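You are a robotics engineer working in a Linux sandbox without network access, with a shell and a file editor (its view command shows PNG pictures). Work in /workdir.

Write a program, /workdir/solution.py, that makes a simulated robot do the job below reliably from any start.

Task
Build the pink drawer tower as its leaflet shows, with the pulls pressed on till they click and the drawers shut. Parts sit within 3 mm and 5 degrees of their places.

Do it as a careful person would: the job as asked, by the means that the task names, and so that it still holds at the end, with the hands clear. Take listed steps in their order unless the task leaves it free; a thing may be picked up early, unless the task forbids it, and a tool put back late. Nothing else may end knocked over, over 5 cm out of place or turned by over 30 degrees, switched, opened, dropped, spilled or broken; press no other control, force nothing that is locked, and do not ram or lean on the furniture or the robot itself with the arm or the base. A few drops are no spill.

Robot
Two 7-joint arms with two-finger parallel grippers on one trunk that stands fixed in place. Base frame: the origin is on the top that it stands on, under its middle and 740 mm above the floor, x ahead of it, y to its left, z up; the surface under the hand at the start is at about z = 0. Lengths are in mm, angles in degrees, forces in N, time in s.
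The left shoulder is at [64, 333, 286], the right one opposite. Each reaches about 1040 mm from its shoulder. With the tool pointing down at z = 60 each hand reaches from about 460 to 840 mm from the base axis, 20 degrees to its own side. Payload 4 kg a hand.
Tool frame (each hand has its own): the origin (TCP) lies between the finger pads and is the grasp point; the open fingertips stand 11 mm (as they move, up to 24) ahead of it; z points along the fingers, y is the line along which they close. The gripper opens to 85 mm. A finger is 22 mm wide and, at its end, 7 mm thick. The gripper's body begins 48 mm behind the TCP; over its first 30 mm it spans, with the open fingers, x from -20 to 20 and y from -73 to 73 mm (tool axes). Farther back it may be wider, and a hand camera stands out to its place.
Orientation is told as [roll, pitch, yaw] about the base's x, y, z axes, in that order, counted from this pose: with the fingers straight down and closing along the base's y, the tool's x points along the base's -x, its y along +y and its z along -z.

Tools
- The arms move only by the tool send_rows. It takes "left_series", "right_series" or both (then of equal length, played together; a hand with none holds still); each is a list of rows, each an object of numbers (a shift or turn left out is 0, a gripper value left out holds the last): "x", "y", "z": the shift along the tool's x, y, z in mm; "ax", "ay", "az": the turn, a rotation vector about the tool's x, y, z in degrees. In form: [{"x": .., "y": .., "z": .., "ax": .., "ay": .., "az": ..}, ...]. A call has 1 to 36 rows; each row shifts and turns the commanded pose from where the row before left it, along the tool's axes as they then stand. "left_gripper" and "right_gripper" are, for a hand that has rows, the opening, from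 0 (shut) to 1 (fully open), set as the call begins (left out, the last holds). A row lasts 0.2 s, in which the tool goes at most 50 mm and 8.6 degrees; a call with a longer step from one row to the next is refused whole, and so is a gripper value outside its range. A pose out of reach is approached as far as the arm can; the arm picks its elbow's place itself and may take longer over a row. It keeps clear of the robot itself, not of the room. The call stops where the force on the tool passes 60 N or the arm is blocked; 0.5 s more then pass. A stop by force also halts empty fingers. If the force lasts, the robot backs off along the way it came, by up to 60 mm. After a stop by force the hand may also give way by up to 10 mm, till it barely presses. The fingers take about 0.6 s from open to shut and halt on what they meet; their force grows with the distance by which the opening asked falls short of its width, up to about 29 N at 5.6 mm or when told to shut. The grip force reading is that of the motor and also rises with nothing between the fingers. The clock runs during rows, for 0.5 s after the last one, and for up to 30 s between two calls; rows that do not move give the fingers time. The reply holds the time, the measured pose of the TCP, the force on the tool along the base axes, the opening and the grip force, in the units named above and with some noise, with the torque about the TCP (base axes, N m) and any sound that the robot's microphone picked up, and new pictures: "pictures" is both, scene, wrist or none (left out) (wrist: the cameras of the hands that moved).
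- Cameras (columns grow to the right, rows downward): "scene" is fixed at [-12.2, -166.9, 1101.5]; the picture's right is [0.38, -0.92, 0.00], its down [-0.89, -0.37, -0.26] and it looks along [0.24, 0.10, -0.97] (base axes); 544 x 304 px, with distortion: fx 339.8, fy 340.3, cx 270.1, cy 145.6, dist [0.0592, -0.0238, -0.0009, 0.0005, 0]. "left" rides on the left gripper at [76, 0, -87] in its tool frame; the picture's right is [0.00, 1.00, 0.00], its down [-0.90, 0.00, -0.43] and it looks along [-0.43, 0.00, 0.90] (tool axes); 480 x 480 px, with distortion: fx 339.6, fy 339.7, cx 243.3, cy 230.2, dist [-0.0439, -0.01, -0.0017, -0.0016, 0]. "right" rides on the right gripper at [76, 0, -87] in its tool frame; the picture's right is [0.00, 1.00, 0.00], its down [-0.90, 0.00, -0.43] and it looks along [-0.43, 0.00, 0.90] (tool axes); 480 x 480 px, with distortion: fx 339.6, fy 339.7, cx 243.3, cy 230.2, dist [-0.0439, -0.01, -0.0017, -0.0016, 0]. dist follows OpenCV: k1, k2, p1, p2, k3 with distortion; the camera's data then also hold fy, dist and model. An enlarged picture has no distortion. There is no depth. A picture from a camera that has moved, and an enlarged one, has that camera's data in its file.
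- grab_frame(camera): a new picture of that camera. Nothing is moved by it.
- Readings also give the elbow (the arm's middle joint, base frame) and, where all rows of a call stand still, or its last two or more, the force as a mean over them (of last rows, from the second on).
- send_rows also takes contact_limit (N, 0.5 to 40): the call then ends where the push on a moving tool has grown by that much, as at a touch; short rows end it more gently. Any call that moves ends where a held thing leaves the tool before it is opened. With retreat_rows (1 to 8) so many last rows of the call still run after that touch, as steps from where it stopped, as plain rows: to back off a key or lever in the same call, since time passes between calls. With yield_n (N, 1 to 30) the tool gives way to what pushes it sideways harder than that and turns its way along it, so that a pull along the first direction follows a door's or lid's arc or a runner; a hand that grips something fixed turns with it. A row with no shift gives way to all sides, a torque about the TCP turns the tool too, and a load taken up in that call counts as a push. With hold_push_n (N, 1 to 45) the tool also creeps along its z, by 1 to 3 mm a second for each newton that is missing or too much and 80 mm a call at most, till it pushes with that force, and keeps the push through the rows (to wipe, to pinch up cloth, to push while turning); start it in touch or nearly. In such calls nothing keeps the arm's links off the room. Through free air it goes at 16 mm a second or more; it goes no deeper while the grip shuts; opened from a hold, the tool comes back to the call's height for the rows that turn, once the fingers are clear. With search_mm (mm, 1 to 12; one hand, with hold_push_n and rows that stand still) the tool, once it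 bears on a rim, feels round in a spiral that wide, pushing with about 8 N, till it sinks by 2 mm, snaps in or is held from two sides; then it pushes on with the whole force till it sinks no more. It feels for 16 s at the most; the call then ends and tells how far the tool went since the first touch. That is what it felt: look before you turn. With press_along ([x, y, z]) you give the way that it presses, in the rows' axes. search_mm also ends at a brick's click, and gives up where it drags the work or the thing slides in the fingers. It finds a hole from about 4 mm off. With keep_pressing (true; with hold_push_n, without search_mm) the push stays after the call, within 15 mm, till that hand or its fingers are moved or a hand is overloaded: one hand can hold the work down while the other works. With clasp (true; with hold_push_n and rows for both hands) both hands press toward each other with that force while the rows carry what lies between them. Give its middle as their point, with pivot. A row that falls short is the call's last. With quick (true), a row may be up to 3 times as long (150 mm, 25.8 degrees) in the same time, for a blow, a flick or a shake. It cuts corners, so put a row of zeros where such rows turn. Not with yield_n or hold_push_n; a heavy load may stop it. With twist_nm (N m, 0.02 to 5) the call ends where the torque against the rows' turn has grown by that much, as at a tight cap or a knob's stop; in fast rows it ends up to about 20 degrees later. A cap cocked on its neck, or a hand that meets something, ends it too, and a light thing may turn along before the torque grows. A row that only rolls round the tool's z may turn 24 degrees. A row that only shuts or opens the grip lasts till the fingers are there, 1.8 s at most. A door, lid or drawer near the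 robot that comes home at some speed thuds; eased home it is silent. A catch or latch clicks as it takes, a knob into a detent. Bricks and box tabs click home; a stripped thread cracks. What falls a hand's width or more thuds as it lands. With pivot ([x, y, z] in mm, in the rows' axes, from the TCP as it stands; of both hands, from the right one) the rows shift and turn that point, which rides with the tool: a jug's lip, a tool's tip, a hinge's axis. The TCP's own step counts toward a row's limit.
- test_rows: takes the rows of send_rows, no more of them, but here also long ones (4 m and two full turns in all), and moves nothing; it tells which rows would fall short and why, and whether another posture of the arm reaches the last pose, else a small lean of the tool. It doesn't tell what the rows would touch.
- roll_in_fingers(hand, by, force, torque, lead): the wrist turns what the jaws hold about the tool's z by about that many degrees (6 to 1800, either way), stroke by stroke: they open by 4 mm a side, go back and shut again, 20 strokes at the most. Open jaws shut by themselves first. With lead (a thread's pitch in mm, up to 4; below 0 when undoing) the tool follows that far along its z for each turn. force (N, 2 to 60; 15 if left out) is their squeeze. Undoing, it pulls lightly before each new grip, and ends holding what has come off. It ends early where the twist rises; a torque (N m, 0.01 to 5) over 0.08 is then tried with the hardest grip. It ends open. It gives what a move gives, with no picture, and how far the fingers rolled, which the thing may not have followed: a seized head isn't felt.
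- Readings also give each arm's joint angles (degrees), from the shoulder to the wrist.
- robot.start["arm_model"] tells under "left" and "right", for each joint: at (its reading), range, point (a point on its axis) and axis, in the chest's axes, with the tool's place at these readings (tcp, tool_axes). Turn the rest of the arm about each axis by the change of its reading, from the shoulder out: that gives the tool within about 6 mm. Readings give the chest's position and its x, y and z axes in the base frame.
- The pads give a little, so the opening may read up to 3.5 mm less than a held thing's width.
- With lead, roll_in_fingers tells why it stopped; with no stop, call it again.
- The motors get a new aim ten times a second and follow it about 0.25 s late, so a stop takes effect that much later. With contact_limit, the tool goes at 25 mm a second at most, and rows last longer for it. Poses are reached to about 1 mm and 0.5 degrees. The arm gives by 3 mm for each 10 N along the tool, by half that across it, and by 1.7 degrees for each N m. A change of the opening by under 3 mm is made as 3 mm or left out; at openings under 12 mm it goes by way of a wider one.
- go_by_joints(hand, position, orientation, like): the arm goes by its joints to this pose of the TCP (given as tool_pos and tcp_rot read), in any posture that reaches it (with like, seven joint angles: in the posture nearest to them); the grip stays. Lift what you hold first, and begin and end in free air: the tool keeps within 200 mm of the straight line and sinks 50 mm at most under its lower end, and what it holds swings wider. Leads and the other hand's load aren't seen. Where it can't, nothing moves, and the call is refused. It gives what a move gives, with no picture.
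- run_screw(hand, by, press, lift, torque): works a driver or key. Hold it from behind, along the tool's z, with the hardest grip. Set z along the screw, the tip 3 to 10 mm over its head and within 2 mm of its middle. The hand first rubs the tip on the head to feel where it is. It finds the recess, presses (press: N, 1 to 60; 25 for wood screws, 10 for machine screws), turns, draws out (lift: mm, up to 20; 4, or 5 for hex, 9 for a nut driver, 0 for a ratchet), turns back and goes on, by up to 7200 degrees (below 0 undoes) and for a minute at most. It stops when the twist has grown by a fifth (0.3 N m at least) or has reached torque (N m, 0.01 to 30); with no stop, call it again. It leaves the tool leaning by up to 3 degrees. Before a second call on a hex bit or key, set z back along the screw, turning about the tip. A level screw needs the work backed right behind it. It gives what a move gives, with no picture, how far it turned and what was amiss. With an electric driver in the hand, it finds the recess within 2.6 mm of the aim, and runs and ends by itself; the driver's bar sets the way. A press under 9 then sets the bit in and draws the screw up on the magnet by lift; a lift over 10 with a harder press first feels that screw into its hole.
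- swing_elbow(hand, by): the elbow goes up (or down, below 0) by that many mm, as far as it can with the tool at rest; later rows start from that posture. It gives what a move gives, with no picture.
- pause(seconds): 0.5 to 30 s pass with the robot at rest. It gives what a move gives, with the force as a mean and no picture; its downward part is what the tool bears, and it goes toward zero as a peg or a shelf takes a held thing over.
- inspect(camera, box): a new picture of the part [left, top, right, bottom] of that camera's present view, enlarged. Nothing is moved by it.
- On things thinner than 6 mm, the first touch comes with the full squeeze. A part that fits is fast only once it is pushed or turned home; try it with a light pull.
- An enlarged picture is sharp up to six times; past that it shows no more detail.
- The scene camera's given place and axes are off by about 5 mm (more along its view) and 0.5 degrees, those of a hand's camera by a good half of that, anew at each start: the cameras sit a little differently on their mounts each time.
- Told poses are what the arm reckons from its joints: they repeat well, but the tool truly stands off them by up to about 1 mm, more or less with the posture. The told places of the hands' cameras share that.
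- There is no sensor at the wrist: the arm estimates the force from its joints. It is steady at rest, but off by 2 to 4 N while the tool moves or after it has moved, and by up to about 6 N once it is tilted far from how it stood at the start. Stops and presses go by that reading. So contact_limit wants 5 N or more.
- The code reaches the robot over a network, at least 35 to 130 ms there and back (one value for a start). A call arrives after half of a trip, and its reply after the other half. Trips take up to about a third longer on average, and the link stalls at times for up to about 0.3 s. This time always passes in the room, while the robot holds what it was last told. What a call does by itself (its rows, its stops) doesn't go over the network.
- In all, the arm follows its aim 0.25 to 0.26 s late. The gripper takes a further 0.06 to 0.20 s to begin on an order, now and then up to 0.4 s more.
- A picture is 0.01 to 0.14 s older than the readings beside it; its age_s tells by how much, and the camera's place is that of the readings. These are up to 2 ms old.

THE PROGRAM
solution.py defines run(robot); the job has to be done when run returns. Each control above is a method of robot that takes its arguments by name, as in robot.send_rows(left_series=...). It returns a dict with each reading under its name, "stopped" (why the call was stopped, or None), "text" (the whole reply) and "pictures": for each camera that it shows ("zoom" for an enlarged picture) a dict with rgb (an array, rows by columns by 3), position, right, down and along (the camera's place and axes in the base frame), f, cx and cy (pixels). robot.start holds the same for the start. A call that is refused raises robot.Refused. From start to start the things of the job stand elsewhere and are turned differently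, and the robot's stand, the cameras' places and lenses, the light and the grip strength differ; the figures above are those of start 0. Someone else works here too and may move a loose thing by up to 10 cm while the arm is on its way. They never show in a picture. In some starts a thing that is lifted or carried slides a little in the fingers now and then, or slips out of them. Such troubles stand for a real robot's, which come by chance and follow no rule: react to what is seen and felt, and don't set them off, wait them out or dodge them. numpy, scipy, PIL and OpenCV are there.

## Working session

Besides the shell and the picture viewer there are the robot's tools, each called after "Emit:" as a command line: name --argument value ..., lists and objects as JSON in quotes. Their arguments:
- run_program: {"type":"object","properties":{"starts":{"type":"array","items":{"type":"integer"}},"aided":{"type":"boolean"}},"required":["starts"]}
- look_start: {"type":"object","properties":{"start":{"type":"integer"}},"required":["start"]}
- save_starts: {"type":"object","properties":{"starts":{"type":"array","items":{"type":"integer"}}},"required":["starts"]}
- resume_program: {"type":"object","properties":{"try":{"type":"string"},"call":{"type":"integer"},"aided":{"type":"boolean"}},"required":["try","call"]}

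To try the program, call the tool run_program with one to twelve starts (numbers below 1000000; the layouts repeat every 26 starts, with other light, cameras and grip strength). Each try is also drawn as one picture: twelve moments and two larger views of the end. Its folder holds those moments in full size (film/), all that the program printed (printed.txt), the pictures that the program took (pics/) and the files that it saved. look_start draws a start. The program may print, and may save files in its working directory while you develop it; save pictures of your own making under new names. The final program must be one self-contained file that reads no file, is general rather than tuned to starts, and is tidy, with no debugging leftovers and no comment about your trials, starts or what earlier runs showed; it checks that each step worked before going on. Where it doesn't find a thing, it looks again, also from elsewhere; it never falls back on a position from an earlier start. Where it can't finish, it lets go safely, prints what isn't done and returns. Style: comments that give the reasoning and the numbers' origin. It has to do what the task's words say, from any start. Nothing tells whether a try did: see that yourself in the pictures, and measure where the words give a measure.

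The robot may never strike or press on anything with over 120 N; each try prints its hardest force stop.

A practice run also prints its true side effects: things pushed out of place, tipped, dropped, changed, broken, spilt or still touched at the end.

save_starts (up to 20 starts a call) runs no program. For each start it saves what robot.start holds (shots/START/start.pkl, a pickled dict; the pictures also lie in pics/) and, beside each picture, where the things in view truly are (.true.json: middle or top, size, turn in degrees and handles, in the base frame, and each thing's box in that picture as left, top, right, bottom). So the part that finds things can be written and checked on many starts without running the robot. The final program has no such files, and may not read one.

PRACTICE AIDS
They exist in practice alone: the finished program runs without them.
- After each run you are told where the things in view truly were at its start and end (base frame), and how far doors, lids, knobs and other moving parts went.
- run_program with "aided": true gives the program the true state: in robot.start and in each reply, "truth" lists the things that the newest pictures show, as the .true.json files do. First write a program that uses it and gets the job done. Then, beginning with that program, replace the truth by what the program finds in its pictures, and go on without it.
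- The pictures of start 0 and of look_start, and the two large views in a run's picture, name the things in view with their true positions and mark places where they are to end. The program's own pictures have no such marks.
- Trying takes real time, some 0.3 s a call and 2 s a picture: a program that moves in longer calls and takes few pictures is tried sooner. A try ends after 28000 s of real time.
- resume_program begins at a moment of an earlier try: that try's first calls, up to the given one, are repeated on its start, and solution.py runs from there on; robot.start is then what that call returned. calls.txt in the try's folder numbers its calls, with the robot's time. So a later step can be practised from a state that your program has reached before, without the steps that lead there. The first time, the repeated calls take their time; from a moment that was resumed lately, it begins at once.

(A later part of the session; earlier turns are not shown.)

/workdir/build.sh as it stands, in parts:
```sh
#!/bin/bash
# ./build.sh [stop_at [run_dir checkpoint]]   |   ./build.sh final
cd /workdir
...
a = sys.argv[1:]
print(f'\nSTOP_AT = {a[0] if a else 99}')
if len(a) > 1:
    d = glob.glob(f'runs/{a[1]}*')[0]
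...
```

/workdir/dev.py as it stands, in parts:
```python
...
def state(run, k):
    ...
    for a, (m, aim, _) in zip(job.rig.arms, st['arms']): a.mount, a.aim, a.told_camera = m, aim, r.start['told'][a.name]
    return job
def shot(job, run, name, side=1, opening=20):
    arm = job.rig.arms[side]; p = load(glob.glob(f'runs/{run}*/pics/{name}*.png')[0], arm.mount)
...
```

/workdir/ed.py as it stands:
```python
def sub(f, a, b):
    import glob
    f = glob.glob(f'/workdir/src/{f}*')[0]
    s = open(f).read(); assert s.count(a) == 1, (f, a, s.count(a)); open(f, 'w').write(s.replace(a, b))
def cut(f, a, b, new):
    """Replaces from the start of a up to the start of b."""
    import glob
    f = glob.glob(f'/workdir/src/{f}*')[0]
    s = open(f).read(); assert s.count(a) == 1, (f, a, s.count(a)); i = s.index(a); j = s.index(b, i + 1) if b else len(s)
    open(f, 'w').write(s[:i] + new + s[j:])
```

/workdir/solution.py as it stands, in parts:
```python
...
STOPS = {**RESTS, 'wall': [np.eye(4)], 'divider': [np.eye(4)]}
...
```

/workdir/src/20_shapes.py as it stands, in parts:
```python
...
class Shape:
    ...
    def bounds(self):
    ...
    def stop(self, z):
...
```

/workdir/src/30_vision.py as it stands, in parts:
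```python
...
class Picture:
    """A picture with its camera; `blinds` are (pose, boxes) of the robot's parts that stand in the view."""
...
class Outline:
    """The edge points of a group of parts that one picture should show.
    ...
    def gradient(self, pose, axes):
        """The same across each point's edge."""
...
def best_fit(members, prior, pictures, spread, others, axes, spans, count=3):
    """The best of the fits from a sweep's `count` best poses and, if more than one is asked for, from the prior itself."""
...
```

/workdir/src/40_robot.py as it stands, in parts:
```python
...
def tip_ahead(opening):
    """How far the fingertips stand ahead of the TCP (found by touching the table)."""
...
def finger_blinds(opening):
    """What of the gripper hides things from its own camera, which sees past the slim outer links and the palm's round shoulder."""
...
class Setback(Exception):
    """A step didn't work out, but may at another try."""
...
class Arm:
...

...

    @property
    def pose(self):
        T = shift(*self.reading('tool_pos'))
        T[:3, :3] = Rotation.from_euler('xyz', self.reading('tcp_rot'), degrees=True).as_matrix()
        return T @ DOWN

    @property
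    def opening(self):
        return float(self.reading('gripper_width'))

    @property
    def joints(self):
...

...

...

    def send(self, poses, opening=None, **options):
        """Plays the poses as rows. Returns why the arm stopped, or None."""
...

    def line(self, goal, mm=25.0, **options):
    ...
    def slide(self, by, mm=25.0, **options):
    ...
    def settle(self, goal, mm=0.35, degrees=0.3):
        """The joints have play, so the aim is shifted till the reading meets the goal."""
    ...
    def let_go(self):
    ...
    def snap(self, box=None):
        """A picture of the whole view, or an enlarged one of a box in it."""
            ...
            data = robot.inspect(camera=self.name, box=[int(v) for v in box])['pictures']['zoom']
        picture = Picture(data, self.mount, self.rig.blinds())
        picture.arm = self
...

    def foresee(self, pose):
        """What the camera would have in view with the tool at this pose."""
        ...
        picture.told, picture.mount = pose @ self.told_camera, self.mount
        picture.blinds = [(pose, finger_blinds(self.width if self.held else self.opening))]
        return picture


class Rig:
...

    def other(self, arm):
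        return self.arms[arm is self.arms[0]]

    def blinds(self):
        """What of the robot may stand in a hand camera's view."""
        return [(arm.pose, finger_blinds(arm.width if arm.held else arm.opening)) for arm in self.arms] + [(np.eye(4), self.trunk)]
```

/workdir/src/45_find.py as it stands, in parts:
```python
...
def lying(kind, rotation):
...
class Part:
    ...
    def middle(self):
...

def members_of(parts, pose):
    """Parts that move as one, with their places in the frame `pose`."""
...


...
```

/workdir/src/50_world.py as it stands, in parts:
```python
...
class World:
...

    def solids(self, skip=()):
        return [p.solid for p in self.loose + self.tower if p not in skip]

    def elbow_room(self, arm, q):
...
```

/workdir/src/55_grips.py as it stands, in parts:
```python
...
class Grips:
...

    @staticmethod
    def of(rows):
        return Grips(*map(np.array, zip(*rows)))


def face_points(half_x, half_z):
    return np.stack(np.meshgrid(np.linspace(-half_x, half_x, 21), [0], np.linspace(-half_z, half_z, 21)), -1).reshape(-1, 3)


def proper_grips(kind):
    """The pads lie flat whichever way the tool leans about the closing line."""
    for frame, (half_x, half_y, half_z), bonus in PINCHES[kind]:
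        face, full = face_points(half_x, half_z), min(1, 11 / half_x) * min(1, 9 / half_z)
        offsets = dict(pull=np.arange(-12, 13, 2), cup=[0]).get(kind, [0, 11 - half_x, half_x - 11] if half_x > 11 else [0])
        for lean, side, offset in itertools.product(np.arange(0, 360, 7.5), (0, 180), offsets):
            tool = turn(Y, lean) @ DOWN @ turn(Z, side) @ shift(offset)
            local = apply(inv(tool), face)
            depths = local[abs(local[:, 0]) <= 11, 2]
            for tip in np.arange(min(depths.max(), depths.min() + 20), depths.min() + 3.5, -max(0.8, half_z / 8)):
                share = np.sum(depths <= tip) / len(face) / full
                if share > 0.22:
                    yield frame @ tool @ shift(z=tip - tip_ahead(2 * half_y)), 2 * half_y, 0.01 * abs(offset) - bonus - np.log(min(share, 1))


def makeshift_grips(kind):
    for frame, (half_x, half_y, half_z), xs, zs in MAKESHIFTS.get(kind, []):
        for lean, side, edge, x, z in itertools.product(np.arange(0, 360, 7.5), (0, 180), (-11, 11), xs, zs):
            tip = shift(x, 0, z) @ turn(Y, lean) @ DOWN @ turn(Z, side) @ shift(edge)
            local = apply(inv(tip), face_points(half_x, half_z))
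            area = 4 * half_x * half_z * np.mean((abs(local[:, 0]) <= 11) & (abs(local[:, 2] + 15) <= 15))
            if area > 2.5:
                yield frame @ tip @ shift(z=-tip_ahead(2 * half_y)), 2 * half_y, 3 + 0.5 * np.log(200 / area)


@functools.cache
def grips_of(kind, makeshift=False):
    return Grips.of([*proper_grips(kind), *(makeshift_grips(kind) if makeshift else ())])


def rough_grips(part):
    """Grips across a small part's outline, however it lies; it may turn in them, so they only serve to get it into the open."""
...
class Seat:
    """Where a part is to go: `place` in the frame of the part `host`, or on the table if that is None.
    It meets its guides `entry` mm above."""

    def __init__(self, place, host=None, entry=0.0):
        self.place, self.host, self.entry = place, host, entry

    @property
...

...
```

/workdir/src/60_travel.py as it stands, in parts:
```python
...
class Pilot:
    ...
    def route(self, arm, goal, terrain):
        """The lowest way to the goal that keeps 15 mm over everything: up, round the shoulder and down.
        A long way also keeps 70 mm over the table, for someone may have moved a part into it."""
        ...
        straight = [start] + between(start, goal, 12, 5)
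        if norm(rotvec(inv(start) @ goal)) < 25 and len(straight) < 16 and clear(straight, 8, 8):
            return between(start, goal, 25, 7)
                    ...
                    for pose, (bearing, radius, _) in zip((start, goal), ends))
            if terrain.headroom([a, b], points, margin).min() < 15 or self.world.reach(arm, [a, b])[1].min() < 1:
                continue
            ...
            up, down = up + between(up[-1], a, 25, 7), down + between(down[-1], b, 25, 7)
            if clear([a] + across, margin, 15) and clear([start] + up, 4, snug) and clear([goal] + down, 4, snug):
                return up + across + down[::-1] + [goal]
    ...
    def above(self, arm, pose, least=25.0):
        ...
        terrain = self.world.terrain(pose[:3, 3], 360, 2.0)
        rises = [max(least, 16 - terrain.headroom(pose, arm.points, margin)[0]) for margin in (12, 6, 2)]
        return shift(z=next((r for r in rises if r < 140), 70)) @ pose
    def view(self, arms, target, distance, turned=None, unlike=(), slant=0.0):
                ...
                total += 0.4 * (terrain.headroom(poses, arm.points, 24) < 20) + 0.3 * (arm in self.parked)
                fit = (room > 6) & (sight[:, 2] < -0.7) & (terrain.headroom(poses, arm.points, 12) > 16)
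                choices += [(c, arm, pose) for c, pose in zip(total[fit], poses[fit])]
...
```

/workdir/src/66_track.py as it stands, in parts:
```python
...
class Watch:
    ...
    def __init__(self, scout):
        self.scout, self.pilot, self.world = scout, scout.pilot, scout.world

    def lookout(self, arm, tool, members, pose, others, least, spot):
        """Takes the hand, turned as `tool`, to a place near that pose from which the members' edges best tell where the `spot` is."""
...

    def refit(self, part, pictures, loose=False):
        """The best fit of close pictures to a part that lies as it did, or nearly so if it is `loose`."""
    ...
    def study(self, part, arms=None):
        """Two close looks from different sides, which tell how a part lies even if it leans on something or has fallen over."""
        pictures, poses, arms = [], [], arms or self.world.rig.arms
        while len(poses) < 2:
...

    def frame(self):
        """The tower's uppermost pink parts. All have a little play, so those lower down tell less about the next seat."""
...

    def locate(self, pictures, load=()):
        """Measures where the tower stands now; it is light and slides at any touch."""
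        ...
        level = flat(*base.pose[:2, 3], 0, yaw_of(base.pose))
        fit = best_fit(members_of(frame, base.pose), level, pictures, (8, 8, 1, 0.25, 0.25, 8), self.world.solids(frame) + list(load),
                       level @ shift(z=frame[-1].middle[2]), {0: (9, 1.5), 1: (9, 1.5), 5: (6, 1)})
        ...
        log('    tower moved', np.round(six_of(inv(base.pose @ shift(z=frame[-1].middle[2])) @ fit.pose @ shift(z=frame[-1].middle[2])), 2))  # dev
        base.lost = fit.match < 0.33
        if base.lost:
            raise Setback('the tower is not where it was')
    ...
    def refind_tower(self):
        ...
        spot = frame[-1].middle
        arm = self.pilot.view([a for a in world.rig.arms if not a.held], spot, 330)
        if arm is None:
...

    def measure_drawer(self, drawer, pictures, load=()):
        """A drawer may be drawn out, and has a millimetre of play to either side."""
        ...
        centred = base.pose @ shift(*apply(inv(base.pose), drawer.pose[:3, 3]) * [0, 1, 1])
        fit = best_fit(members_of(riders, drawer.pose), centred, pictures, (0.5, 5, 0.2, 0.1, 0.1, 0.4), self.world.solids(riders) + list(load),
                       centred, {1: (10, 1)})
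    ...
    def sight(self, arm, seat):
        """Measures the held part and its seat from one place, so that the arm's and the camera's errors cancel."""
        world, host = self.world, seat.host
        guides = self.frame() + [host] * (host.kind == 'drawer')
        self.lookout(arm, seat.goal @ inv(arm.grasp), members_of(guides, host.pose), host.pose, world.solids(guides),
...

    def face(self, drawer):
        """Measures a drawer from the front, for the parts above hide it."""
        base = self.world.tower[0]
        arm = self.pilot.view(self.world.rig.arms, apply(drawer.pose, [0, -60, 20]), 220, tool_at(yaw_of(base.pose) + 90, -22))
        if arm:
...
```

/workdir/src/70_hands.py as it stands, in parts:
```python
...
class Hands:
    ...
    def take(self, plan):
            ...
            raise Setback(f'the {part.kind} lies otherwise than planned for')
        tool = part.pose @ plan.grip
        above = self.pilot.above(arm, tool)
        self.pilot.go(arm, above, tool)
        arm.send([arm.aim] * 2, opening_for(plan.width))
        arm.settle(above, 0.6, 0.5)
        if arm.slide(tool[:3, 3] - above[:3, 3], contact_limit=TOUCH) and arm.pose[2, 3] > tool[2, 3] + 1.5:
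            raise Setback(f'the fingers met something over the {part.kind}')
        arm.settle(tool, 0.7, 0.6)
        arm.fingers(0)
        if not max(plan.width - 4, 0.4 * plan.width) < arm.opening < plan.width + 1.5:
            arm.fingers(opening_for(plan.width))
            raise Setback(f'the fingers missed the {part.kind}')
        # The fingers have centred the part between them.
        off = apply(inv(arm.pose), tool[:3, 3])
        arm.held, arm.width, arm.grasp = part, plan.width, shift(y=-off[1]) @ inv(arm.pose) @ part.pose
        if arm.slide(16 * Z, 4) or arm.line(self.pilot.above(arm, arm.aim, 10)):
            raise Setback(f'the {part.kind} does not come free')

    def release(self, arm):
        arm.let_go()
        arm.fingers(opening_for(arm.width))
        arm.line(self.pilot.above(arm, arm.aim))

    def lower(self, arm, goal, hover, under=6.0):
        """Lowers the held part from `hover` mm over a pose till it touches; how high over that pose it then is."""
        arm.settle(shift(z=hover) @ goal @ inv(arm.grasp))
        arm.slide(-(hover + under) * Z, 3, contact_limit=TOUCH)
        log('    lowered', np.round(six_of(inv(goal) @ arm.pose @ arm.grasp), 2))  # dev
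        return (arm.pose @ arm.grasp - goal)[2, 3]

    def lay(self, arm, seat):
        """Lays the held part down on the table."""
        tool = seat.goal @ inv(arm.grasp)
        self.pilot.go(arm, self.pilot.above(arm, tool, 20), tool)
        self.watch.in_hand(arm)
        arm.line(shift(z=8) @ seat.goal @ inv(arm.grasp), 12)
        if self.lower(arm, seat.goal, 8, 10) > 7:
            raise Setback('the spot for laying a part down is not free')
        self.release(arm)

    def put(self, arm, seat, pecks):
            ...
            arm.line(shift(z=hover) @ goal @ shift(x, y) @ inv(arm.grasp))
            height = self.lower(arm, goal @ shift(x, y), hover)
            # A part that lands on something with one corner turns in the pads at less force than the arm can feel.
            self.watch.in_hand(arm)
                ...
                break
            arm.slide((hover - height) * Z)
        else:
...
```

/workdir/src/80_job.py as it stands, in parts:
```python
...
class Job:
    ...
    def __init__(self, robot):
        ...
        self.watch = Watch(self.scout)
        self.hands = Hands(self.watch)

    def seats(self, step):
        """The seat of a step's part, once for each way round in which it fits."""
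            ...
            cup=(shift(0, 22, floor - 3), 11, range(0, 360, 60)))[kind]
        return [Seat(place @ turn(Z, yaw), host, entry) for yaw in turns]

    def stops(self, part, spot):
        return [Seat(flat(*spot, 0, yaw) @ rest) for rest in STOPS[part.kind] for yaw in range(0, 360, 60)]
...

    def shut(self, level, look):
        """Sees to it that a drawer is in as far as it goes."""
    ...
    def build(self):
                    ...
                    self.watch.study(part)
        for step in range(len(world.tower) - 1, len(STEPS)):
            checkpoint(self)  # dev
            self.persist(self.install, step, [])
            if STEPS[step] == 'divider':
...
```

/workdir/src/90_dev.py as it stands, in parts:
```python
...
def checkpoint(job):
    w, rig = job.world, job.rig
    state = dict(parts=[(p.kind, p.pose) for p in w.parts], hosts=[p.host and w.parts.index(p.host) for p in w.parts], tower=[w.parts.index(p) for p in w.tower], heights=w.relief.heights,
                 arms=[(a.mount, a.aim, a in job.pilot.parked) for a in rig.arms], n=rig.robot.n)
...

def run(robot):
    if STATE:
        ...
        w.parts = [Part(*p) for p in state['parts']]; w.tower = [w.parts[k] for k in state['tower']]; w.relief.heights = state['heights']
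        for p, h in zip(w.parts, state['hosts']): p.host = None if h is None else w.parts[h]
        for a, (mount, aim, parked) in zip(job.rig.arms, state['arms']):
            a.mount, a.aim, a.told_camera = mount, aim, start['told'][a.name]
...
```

```bash
cd /workdir && cat > e4.py <<'E'
from ed import *
# ---------------- robot: the load is a blind; air
sub('40', '''    def send(self, poses''', '''    @property
    def air(self):
        """How far to keep over things on the way; a load may have slid down in the fingers."""
        return 28.0 if self.held else 15.0

    def blinds(self, pose, load=True):
        """What of the hand and its load may stand in a camera's view."""
        fingers = [(pose, finger_blinds(self.width if self.held else self.opening))]
        return fingers + [(pose @ self.grasp, self.held.shape.boxes)] if self.held and load else fingers

    def send(self, poses''')
sub('40', "picture = Picture(data, self.mount, self.rig.blinds())", "picture = Picture(data, self.mount, self.blinds(self.pose) + [(np.eye(4), self.rig.trunk)])")
sub('40', "picture.blinds = [(pose, finger_blinds(self.width if self.held else self.opening))]", "picture.blinds = self.blinds(pose)")
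cut('40', '''
    def blinds(self):
        """What of the robot''', None, '')
sub('60', '''        """The lowest way to the goal that keeps 15 mm over everything: up, round the shoulder and down.''', '''        """The lowest way to the goal that keeps well over everything: up, round the shoulder and down.''')
sub('60', "and clear(straight, 8, 8):", "and clear(straight, 8, arm.air - 7):")
sub('60', "if terrain.headroom([a, b], points, margin).min() < 15 or", "if terrain.headroom([a, b], points, margin).min() < arm.air or")
sub('60', "if clear([a] + across, margin, 15) and", "if clear([a] + across, margin, arm.air) and")
sub('60', "rises = [max(least, 16 - terrain.headroom", "rises = [max(least, arm.air + 1 - terrain.headroom")
sub('60', "(terrain.headroom(poses, arm.points, 12) > 16)", "(terrain.headroom(poses, arm.points, 12) > arm.air)")
sub('40', '''    def other(self, arm):''', '''    @property
    def free_arms(self):
        return [arm for arm in self.arms if not arm.held]

    def other(self, arm):''')

# ---------------- watch
cut('66', '    def lookout(self', '    def refit(self', '''    def lookout(self, arm, tool, parts, least, spot):
        """Takes the hand, turned as `tool`, to a place near that pose and at least so much higher,
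        from which the parts' edges best tell where the `spot` is."""
        terrain, pose, others = self.world.terrain(tool[:3, 3], 500, 2.0), parts[0].pose, self.world.solids(parts)
        away = unit((tool[:3, :3] @ [-1, 0, -0.3]) * [1, 1, 0])
        back = unit(Z - tool[:3, 2])
        offsets = np.array([a * away + b * np.cross(Z, away) + c * back / back[2]
                            for a in (-35, 0, 35, 70, 105) for b in (-80, -40, 0, 40, 80) for c in least + np.array([0, 40, 85])])
        poses = np.array([shift(*offset) @ tool for offset in offsets])
        fit = (terrain.headroom(poses, arm.points, 6) > arm.air - 3) & (self.world.reach(arm, poses)[1] > 3)
        doubts = []
        for offset, at in zip(offsets[fit], poses[fit]):
            o = Outline(members_of(parts, pose), pose, arm.foresee(at), others)
            J = o.gradient(pose, flat(*spot))
            # An edge that is far from the spot tells less: the part may lean, and the camera's errors grow across its view.
            trust = 0.5 * o.firmness / (1 + (norm(apply(pose, o.points) - spot) / 50) ** 2)
            H = J.T * trust @ J + np.diag(1 / np.square([5, 5, 2, 0.5, 0.5, 5]))
            # A degree of turn counts as a millimetre, and the arm errs by about 1 mm in 500 on its way from there.
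            doubts.append(np.diag(np.linalg.inv(H)) @ [1, 1, 0.3, 0, 0, 1] + (norm(offset) / 500) ** 2)
        for k in np.argsort(doubts)[:3]:
            log('    lookout', np.round(offsets[fit][k]), round(doubts[k] ** 0.5, 2))  # dev
            with contextlib.suppress(Setback):
                return self.pilot.go(arm, poses[fit][k], tool)
        self.pilot.go(arm, self.pilot.above(arm, tool, least + 30), tool)

''')
cut('66', "        pictures, poses, arms = [], [], arms or self.world.rig.arms", "    def frame(self)", '''        pictures, poses, arms = [], [], arms or self.rig.free_arms
        while len(poses) < 2:
            arm = self.pilot.view(arms, part.middle, 150 + part.shape.radius, unlike=poses, slant=18)
            if arm is None:
                break
            arms = [arm]
            poses.append(arm.pose)
            pictures.append(look_at(arm, around(part)))
        if not pictures:
            return False
        fit = self.refit(part, pictures, loose=True)
        odd = fit.match < CLEAR and fit_any(part, pictures, self.world.known([part]))
        if odd:  # dev
            log_fit('any_' + part.kind, odd)  # dev
            log('    NOTE any', round(fit.merit), round(odd.merit), np.round(odd.pose[2], 2))  # dev
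        if odd and odd.merit > 1.2 * fit.merit and odd.match > fit.match:
            fit = odd
        if fit.match > SURE:
            part.pose = fit.pose
            part.pose = settled(part, self.world.floor(part))
        return fit.match > SURE

    def examine(self, part, arm, tool):
        """A look at a part on the way to taking it."""
        self.lookout(arm, tool, [part], 70, part.middle)
        fit = self.refit(part, [look_at(arm, around(part))])
        if fit.match > SURE:
            part.pose = fit.pose
        elif not self.study(part, [arm]):
            part.lost = True
            raise Setback(f'a {part.kind} is not where it was')

    def recount(self, pictures):
        """Checks the loose parts that the pictures should show, and looks in them for all that are lost."""
        world = self.world
        for part in [p for p in world.loose if p.kind in KIT and len(best_views(pictures, p, 2)) == 2]:
            fit = fit_resting(part, best_views(pictures, part, 2), world.solids([part]))
            part.lost = fit.seen > 2 * part.shape.radius and fit.match < 0.3
            log('    NOTE recount', part.kind, round(fit.match, 2)) if part.lost else None  # dev
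        for found in search({p.kind for p in world.parts if p.lost}, pictures, [p for p in world.known() if p.kind in KIT], rests=ALL_RESTS):
            part = min((p for p in world.parts if p.lost and p.kind == found.kind), key=lambda p: norm(p.middle - found.middle), default=None)
            if part:
                log('  refound', part.kind, np.round(six_of(part.pose)), '->', np.round(six_of(found.pose)))  # dev
                part.pose, part.lost = found.pose, False
        self.scout.add_holders(pictures)

    def refind(self, part):
        """Looks for a part that isn't where it was: near by first, then all over the table."""
        world, pictures = self.world, []
        centre = np.r_[part.middle[:2], 0]
        nodes = sorted(self.scout.nodes, key=lambda n: norm(n - centre))
        for spots in ([centre, centre], nodes[:4], nodes[4:12], nodes[12:]):
            poses, fresh = [], []
            for spot in filter(world.relief.near_table, spots):
                arm = self.pilot.view(self.rig.free_arms, spot, 380, unlike=poses[-1:], slant=10)
                if arm:
                    poses.append(arm.pose)
                    fresh.append(arm.snap())
            pictures += fresh
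            if fresh:
                self.recount(pictures)
            if part.lost and fresh:  # it may lean on something, or lie on the tower
                part.pose = shift(*(centre - part.middle)) @ part.pose
                fit = fit_any(part, best_views(pictures, part, 2), world.known(), 120)
                part.pose, part.lost = (fit.pose, False) if fit else (part.pose, True)
                log('    NOTE stray', fit and (round(fit.match, 2), np.round(six_of(fit.pose))))  # dev
            part.lost = part.lost or not self.study(part)
            if not part.lost:
                return
        raise Setback(f'a {part.kind} is nowhere to be seen')

    def in_hand(self, arm, least=0.0):
        """Measures how the held part sits; a change of less than `least` mm and degrees is taken for the picture's error.
        The pads leave it free only to slide between them and to turn about their line."""
        part, prior, others = arm.held, arm.pose @ arm.grasp, self.world.solids()
        picture = look_at(arm, apply(prior, corners(part.shape.bounds[None] + [[-10], [10]])[0]))
        picture.blinds = arm.blinds(arm.pose, load=False)
        pads = arm.pose @ shift(z=tip_ahead(arm.width) - 8)

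        def trial(by, spread, spans, count):
            start = shift(*pads[:3, :3] @ by) @ prior
            return best_fit(part.members, start, [picture], spread, others, shift(*pads[:3, :3] @ by) @ pads, spans, count)

        fit = trial([0, 0, 0], (3, 1, 3, 1, 5, 1), {0: (1, 1), 1: (1.5, 0.75), 2: (1, 1)}, 2)
        y = np.clip(apply(inv(pads) @ fit.pose @ inv(prior), pads[:3, 3])[1], -1.5, 1.5)
        # Things behind the part have edges too, so the less likely a slide, the better it has to fit. Most go straight down.
        for gain, by, spread, spans in (
                (0.02, [0, y, 8], (2, 0.6, 10, 1, 3, 1), {0: (3, 1), 2: (11, 1), 4: (4, 2)}),
                (0.05, [0, y, 0], (4, 0.6, 4, 1, 6, 1), {0: (8, 1), 2: (8, 1), 4: (12, 2)}),
                (0.10, [0, y, 0], (9, 0.6, 9, 1, 15, 1), {0: (24, 1.5), 2: (18, 1.5), 4: (28, 3)})):
            if gain < 0.1 or fit.match < SURE:
                slid = trial(by, spread, spans, 4)
                fit = slid if slid.match > fit.match + gain else fit
        change = six_of(inv(pads) @ fit.pose @ inv(prior) @ pads)
        log_fit('hand_' + part.kind, fit)  # dev
        log('    slid', np.round(change, 2))  # dev
        if fit.match > 0.25 and abs(change).max() > least:
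            arm.grasp = inv(arm.pose) @ fit.pose

''')
sub('66', "        self.scout, self.pilot, self.world = scout, scout.pilot, scout.world", "        self.scout, self.pilot, self.world, self.rig = scout, scout.pilot, scout.world, scout.rig")
sub('66', "def locate(self, pictures, load=()):", "def locate(self, pictures):")
sub('66', "self.world.solids(frame) + list(load),", "self.world.solids(frame),")
sub('66', '''        base.lost = fit.match < 0.33
''', '''        if fit.seen < 80:
            return
        base.lost = fit.match < 0.33
''')
sub('66', "[a for a in world.rig.arms if not a.held], spot, 330)", "self.rig.free_arms, spot, 330)")
sub('66', "def measure_drawer(self, drawer, pictures, load=()):", "def measure_drawer(self, drawer, pictures):")
sub('66', "self.world.solids(riders) + list(load),", "self.world.solids(riders),")
cut('66', "        world, host = self.world, seat.host\n        guides", "    def face(self", '''        host, spot = seat.host, seat.goal[:3, 3] + seat.entry * Z
        self.lookout(arm, seat.goal @ inv(arm.grasp), [host] if host.kind == 'drawer' else self.frame(), seat.entry + 25, spot)
        self.in_hand(arm)
        pictures = [look_at(arm, np.vstack([around(p) for p in self.frame()]))]
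        self.locate(pictures)
        if host.kind == 'drawer':
            self.measure_drawer(host, pictures + [look_at(arm, seat.goal[:3, 3] + corners(np.array([[[-25, -25, 0], [25, 25, 20]]]))[0])])

    def sits(self, arm, part, seat):
        """Whether a picture shows the part in its seat. A plate hides the walls that it would be measured against,
        but its pegs leave it no play: if it lies level and low enough, it tells where the tower is."""
        plate, wide = part.kind in ('shelf', 'top'), [arm.snap()]
        if not plate:
            self.locate(wide)
        if seat.host.kind == 'drawer':
            self.measure_drawer(seat.host, wide)
        close = [look_at(arm, around(part))] if part.shape.radius < 20 else wide
        reach = 8 if plate else 3
        along = 0.3 if part.kind == 'divider' else reach  # a divider's ends are hidden, and the drawer's sides leave it no play
        fit = best_fit(part.members, seat.goal, close, (along, reach, 2, 2, 2, 3), self.world.solids([part]), seat.goal,
                       {0: (along, 1), 1: (reach, 1)}, 2)
        miss = seat.miss(fit.pose)
        log_fit('check_' + part.kind, fit)  # dev
        log('    CHECK', part.kind, np.round(miss, 2))  # dev
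        if fit.match < 0.33 or norm(miss[:3] * [3 / reach, 3 / reach, 1]) > 2.8 or norm(miss[3:]) > 4:
            return False
        shifted = seat.goal @ flat(*miss[:2], 0, miss[5])
        if plate:
            self.world.move(seat.host, shifted @ inv(seat.place))
        part.pose = shifted if part.kind == 'drawer' else seat.goal
        return True

    def check(self, arm, part, seat):
        """Looks whether a part sits in its seat; a doubt gets more looks from other sides."""
        world, poses = self.world, []
        part.pose, part.seat = seat.goal, seat
        with contextlib.suppress(Setback):
            self.lookout(arm, arm.aim, [part] + [seat.host] * (seat.host.kind == 'drawer'), 25, part.middle)
        while arm:
            with contextlib.suppress(Setback):
                if self.sits(arm, part, seat):
                    return
            poses.append(arm.pose)
            arm = len(poses) < 3 and self.pilot.view(self.rig.free_arms, part.middle, 220, unlike=poses)
        part.seat, world.tower = None, [p for p in world.tower if p is not part]
        part.lost = not self.study(part)
        raise Setback(f'the {part.kind} does not sit right')

    def audit(self, arm):
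        """Nothing holds the uppermost walls down, so a knock may have taken one off."""
        for wall in [p for p in self.frame() if p.kind == 'wall' and self.world.floor(p) < p.top - 12]:
            self.check(arm, wall, wall.seat)

''')
sub('66', "arm = self.pilot.view(self.world.rig.arms, apply(drawer.pose", "arm = self.pilot.view(self.rig.arms, apply(drawer.pose")
sub('50', '''    def solids(self, skip=()):
        return [p.solid for p in self.loose + self.tower if p not in skip]
''', '''    def known(self, skip=()):
        return [p for p in self.loose + self.tower if p not in skip]

    def solids(self, skip=()):
        return [p.solid for p in self.known(skip)]
''')

# ---------------- seat
sub('55', '''    It meets its guides `entry` mm above."""

    def __init__(self, place, host=None, entry=0.0):
        self.place, self.host, self.entry = place, host, entry
''', '''    It meets its guides `entry` mm above, and belongs to a `step` of the leaflet."""

    def __init__(self, place, host=None, entry=0.0, step=None):
        self.place, self.host, self.entry, self.step = place, host, entry, step
''')

# ---------------- hands
cut('70', "        tool = part.pose @ plan.grip\n", "    def lower(self", '''        tool = part.pose @ plan.grip
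        near = drawn_back(tool)
        above = self.pilot.above(arm, near, 0)
        self.pilot.go(arm, above, tool)
        arm.send([arm.aim] * 2, opening_for(plan.width))
        arm.settle(above, 0.6, 0.5)
        play = arm.aim @ inv(above)
        if arm.send([play @ near, play @ tool], contact_limit=TOUCH) and arm.pose[2, 3] > tool[2, 3] + 2:
            raise Setback(f'the fingers met something over the {part.kind}')
        if part.top - part.bottom < 6:  # so flat a thing is only caught with the fingertips on the table
            arm.slide(-5 * Z, 2, contact_limit=TOUCH - 2)
        else:
            arm.settle(tool, 0.7, 0.6)
        arm.fingers(0)
        # The opening reads up to 3.5 mm too little, and a pull that is taken askew may turn to a narrower side.
        least = 8 if part.kind == 'pull' else max(plan.width - 4, 0.4 * plan.width)
        if not least < arm.opening < plan.width + 2.5:
            arm.fingers(opening_for(plan.width))
            raise Setback(f'the fingers missed the {part.kind}')
        # The fingers have centred the part between them.
        off = apply(inv(arm.pose), tool[:3, 3])
        arm.held, arm.width, arm.grasp = part, plan.width, shift(y=-off[1]) @ inv(arm.pose) @ part.pose
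        if arm.slide(16 * Z, 4) or arm.line(self.pilot.above(arm, arm.aim, 10)):
            raise Setback(f'the {part.kind} does not come free')

    def release(self, arm):
        arm.let_go()
        arm.fingers(opening_for(arm.width))
        near = drawn_back(arm.aim)
        arm.send([near, self.pilot.above(arm, near, 0)])

''')
sub('70', '''        """Lowers the held part from `hover` mm over a pose till it touches; how high over that pose it then is."""''', '''        """Lowers the held part from `hover` mm over a pose till it touches."""''')
sub('70', '''        return (arm.pose @ arm.grasp - goal)[2, 3]
''', '')
sub('70', '''        arm.line(shift(z=8) @ seat.goal @ inv(arm.grasp), 12)
        if self.lower(arm, seat.goal, 8, 10) > 7:
            raise Setback('the spot for laying a part down is not free')
        self.release(arm)
''', '''        arm.line(shift(z=10) @ seat.goal @ inv(arm.grasp), 12, contact_limit=TOUCH)
        self.lower(arm, seat.goal, 10, 10)
        self.release(arm)
''')
sub('70', "            height = self.lower(arm, goal @ shift(x, y), hover)\n", "            self.lower(arm, goal @ shift(x, y), hover)\n")
sub('70', "            self.watch.in_hand(arm)\n            miss", "            self.watch.in_hand(arm, 2.5)\n            miss")
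sub('70', "arm.slide((hover - height) * Z)", "arm.slide((hover - miss[2]) * Z)")

# ---------------- job
sub('80', "return [Seat(place @ turn(Z, yaw), host, entry) for yaw in turns]", "return [Seat(place @ turn(Z, yaw), host, entry, step) for yaw in turns]")
cut('80', "    def stops(self", "    def shut(self", '''    @staticmethod
    def stops(spot, rests):
        return [Seat(flat(*spot, 0, yaw) @ rest) for rest in rests for yaw in range(0, 360, 60)]

    def ways(self, part, seats, shunned):
        """Plans for a part, or None, by ever more roundabout ways: straight to its seat, by way of a stop,
        with a poor grip and a stop at which it is set upright, or just into the open as it lies."""
        world, kind = self.world, part.kind
        yield plan_move(world, part, grips_of(kind), seats, (), shunned)
        spots = list(itertools.islice(world.free_spots(part), 3))
        for spot in spots[:2]:
            yield plan_move(world, part, grips_of(kind), seats, self.stops(spot, STOPS[kind]), shunned)
        for spot in spots:
            rests = STOPS[kind] + [lying(kind, np.eye(4))] * (kind == 'pull')  # stood on its stem, a pull falls forward
            yield plan_move(world, part, grips_of(kind, makeshift=True), seats, self.stops(spot, rests), shunned)
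        grips = Grips.of(rough_grips(part)) if kind == 'pull' else grips_of(kind, makeshift=True)
        for spot in spots:
            yield plan_move(world, part, grips, self.stops(spot, [as_it_lies(part)]), (), shunned)

    def choose(self, kind, seats, shunned):
        """A plan for one of the loose parts of a kind. One that has fallen on the tower or against it has to go first,
        and those before the tower's front go next, to make room there."""
        base = self.world.tower[0]
        parts = sorted((p for p in self.world.loose if p.kind == kind), key=lambda p: norm(p.middle - apply(base.pose, [0, -70, 0])))
        close = [p for p in parts if np.all(abs(apply(inv(base.pose) @ p.pose, p.shape.hull)[:, :2]) < (56, 80), axis=1).any()]
        for group in (close, parts):
            best, ways = None, [self.ways(part, seats, shunned) for part in group]
            for effort in range(9):
                for plan in filter(None, (next(way, None) for way in ways)):
                    best = plan if best is None or plan.cost < best.cost else best
                    if best.cost < 2:
                        return best
                if best and (best.cost < 5 or effort):
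                    return best
        raise Setback(f'no {kind} can be brought to its place')

    def recover(self):
        """Gets the hands into free air, finds again what is lost and looks the tower over."""
        world = self.world
        for arm in self.rig.arms:
            arm.aim = arm.pose
            if world.terrain(arm.aim[:3, 3], 360, 2.0).headroom(arm.aim, arm.points, 6)[0] < arm.air:
                arm.line(self.pilot.above(arm, arm.aim, 10), 8)
        near = [arm for arm in self.rig.arms if norm((arm.aim - world.tower[0].pose)[:2, 3]) < 130]
        if world.tower[0].lost:
            self.watch.refind_tower()
        for part in world.parts:
            if part.lost:
                self.watch.refind(part)
        if near:
            self.watch.audit(near[0])

    def persist(self, action, *arguments):
        """Does something over again till it works."""
        for tries in range(self.TRIES):
            try:
                if tries:
                    self.recover()
                return action(*arguments)
            except Setback as setback:
                log('SETBACK', setback)  # dev
                reason = setback
        raise reason

    def lay_aside(self, arm):
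        """Lays the held part down in a way in which it rests, or else as it is turned now."""
        world, part, grip = self.world, arm.held, inv(arm.grasp)
        part.pose = arm.pose @ arm.grasp
        spots = list(itertools.islice(world.free_spots(part), 4))
        for rests in (STOPS[part.kind], [as_it_lies(part)]):
            stops = [stop for spot in spots for stop in self.stops(spot, rests)]
            tools = np.array([stop.goal @ grip for stop in stops]).reshape(-1, 4, 4)
            costs = reach_cost(world, arm, tools) + (lean_of(tools) / 35) ** 2
            for k in np.argsort(costs)[:12]:
                terrain = world.terrain(tools[k, :3, 3], 330, 1.0)
                if costs[k] < 5 and terrain.headroom(tools[k], WRIST_POINTS, 8) > 6 and terrain.headroom(tools[k], finger_points(arm.width), 4) > -4:
                    self.hands.lay(arm, stops[k])
                    part.lost = not self.watch.study(part)
                    return
        raise Setback(f'there is no room to lay the {part.kind} down')

    def open_steps(self):
        return sorted(set(range(len(STEPS))) - {part.seat.step for part in self.world.tower[1:]})

    def install(self):
        """Builds in the part of the first step that is open. A part that is still in the hand gets up to three goes at its seat."""
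        hands, step = self.hands, self.open_steps()[0]
        tried, seats = self.tried[step], self.seats(step)
        plan = tried[-1] if tried else None
        if plan and plan.seat.host and plan.arm.held is plan.part and sum(p is plan for p in tried) < 3:
            tried.append(plan)
        else:
            plan = None
            for arm in self.rig.arms:
                if arm.held:
                    self.lay_aside(arm)
        while not (plan and plan.seat.host):
            if len(tried) > 2 * self.TRIES or any(p.lost for p in self.world.parts):
                raise Setback(f'the {STEPS[step]} does not stay as it is laid down')
            plan = self.choose(STEPS[step], seats, tried)
            log('PLAN', plan.part.kind, np.round(plan.part.middle), plan.arm.name, 'width', plan.width, 'cost', round(plan.cost, 2), 'leans',  # dev
                round(lean_of(plan.part.pose @ plan.grip)), round(lean_of(plan.seat.goal @ plan.grip)), '' if plan.seat.host else f'STOP at {np.round(six_of(plan.seat.goal))}')  # dev
            tried.append(plan)
            hands.take(plan)
            mishap(self, plan)  # dev
            if plan.seat.host is None:
                hands.lay(plan.arm, plan.seat)
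                plan.part.lost = not self.watch.study(plan.part)
        hands.put(plan.arm, plan.seat, PECKS[:4 * sum(p is plan for p in tried) - 3])
        if plan.part.kind == 'pull' and 'snap' not in self.rig.heard:
            hands.press(plan.part, plan.seat)
        self.watch.check(plan.arm, plan.part, plan.seat)
        self.world.tower[1:] = sorted(self.world.tower[1:] + [plan.part], key=lambda part: part.seat.step)
        if plan.part.kind == 'divider':  # the last look at this storey from above
            self.watch.audit(plan.arm)

''')
sub('80', "        self.hands = Hands(self.watch)\n", "        self.hands = Hands(self.watch)\n        self.tried = [[] for _ in STEPS]  # the plans for each step, one entry for each go\n")
cut('80', "        for step in range(len(world.tower) - 1, len(STEPS)):", "        checkpoint(self)  # dev\n        for level", '''        while self.open_steps():
            checkpoint(self)  # dev
            step = self.open_steps()[0]
            if STEPS[step] in ('shelf', 'top'):
                self.persist(self.shut, step // 6, False)
            self.persist(self.install)
''')
sub('45', '''def members_of(parts, pose):''', '''def as_it_lies(part):
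    """The part's pose, turned as it is, with its middle over the origin and touching the table."""
    return shift(*-part.middle[:2], -part.bottom) @ part.pose


def members_of(parts, pose):''')

# ---------------- dev
sub('90', "hosts=[p.host and w.parts.index(p.host) for p in w.parts]", "seats=[p.seat and (p.seat.place, w.parts.index(p.seat.host), p.seat.entry, p.seat.step) for p in w.parts]")
sub('90', "        for p, h in zip(w.parts, state['hosts']): p.host = None if h is None else w.parts[h]\n", "        restore_seats(job, state)\n")
sub('90', "def run(robot):", '''def restore_seats(job, state):
    w = job.world
    if 'seats' in state:
        for p, s in zip(w.parts, state['seats']): p.seat = s and Seat(s[0], w.parts[s[1]], *s[2:])
    else:
        tower = w.tower
        for step, p in enumerate(tower[1:]):
            w.tower = tower[:step + 1]
            p.seat = min(job.seats(step), key=lambda s: norm(s.miss(p.pose)[3:]))
        w.tower = tower

def mishap(job, plan):
    """Drops parts on purpose: DROPS maps a step to how far along the way to its seat."""
    step = job.open_steps()[0]
    if step in DROPS and plan.seat.host:
        share, arm = DROPS.pop(step), plan.arm
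        goal = job.pilot.above(arm, plan.seat.goal @ plan.grip, 60)
        path = job.pilot.route(arm, goal, job.world.terrain())
        job.pilot.make_way(arm, path); job.pilot.parked.discard(arm)
        k = max(1, int(len(path) * share))
        job.pilot.follow(arm, path[:k])
        part, arm.held = arm.held, None
        log('    NOTE drop', part.kind, np.round(six_of(arm.pose @ arm.grasp)))
        arm.send(path[k:k + 4] or [arm.aim] * 3, opening_for(arm.width))
        part.pose, part.lost = arm.pose @ arm.grasp, True
        raise Setback('dropped on purpose')

def run(robot):''')
s = open('build.sh').read()
s = s.replace("""print(f'\\nSTOP_AT = {a[0] if a else 99}')""", """print(f'\\nSTOP_AT = {a[0] if a else 99}'); import os; print('DROPS =', os.environ.get('DROPS', '{}'))""")
open('build.sh', 'w').write(s)
s = open('dev.py').read()
s = s.replace("    return job\ndef shot", "    S.restore_seats(job, st)\n    return job\ndef shot")
open('dev.py', 'w').write(s)
E
python3 e4.py && ./build.sh && cat > t21.py <<'E'
from dev import *
import sys, time
S.log = lambda *a: None
for run, ck in (('022_start53', 10), ('022_start54', 16), ('022_start50', 16)):
    job = state(run, ck); w = job.world
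    for p in w.loose:
        if p.kind != 'pull': continue
        out = []
        t = time.time()
        for plan in job.ways(p, job.seats(ck - 1), []):
            out.append(plan and (plan.arm.name, plan.width, round(plan.cost, 1), round(S.lean_of(p.pose @ plan.grip)), 'seat' if plan.seat.host else np.round(plan.seat.goal[2, :3], 1).tolist())); out.append(round(time.time() - t, 1))
        print(run, S.six_of(p.pose), out)
E
python3 t21.py 2>&1 | sed 's/np.float64//g'
```

```text
022_start53 [ 618.95 -358.52    8.08   26.67   18.12   66.7 ] [None, 1.0, None, 1.6, None, 2.3, None, 3.9, None, 4.6, None, 5.2, ('right', (26.0), (10.7), 20, [0.0, 0.5, 0.9]), 7.3, ('right', (26.0), (10.7), 20, [0.0, 0.5, 0.9]), 9.4, ('right', (26.0), (10.7), 20, [0.0, 0.5, 0.9]), 10.6]
022_start53 [ 390.96 -420.76    8.09   27.01  -14.53   50.51] [None, 0.3, None, 11.3, None, 24.4, ('right', (21.0), (4.4), 17, [0.0, 0.0, 1.0]), 47.8, ('right', (21.0), (4.3), 17, [0.0, 0.0, 1.0]), 65.3, ('right', (21.0), (4.3), 17, [0.0, 0.0, 1.0]), 81.5, ('right', (22.0), (10.9), 15, [0.4, 0.3, 0.9]), 82.2, ('right', (22.0), (10.9), 15, [0.4, 0.3, 0.9]), 82.9, ('right', (22.0), (10.9), 15, [0.4, 0.3, 0.9]), 83.6]
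022_start54 [ 443.48 -429.49    8.16   24.89   15.81  -57.47] [None, 0.5, ('right', (26.0), (6.5), 39, [0.0, 0.5, 0.9]), 9.6, ('right', (26.0), (6.6), 39, [0.0, 0.5, 0.9]), 16.7, ('right', (26.0), (6.5), 39, [0.0, 0.5, 0.9]), 30.6, ('right', (26.0), (6.6), 39, [0.0, 0.5, 0.9]), 43.0, ('right', (26.0), (6.5), 39, [0.0, 0.5, 0.9]), 59.8, ('right', (28.0), (12.0), 0, [-0.4, 0.2, 0.9]), 61.0, ('right', (28.0), (12.0), 0, [-0.4, 0.2, 0.9]), 62.0, ('right', (28.0), (12.0), 0, [-0.4, 0.2, 0.9]), 63.0]
022_start50 [ 527.01 -400.02    7.87   -0.48   35.52   -0.34] [None, 0.7, None, 12.0, None, 22.1, ('right', (21.0), (4.5), 13, [0.0, 0.0, 1.0]), 38.8, ('right', (21.0), (4.1), 13, [0.0, 0.0, 1.0]), 55.2, ('right', (21.0), (4.0), 13, [0.0, 0.0, 1.0]), 76.8, ('right', (22.0), (10.8), 0, [-0.6, -0.0, 0.8]), 78.2, ('right', (22.0), (10.8), 0, [-0.6, -0.0, 0.8]), 79.6, ('right', (22.0), (10.8), 0, [-0.6, -0.0, 0.8]), 81.2]
```

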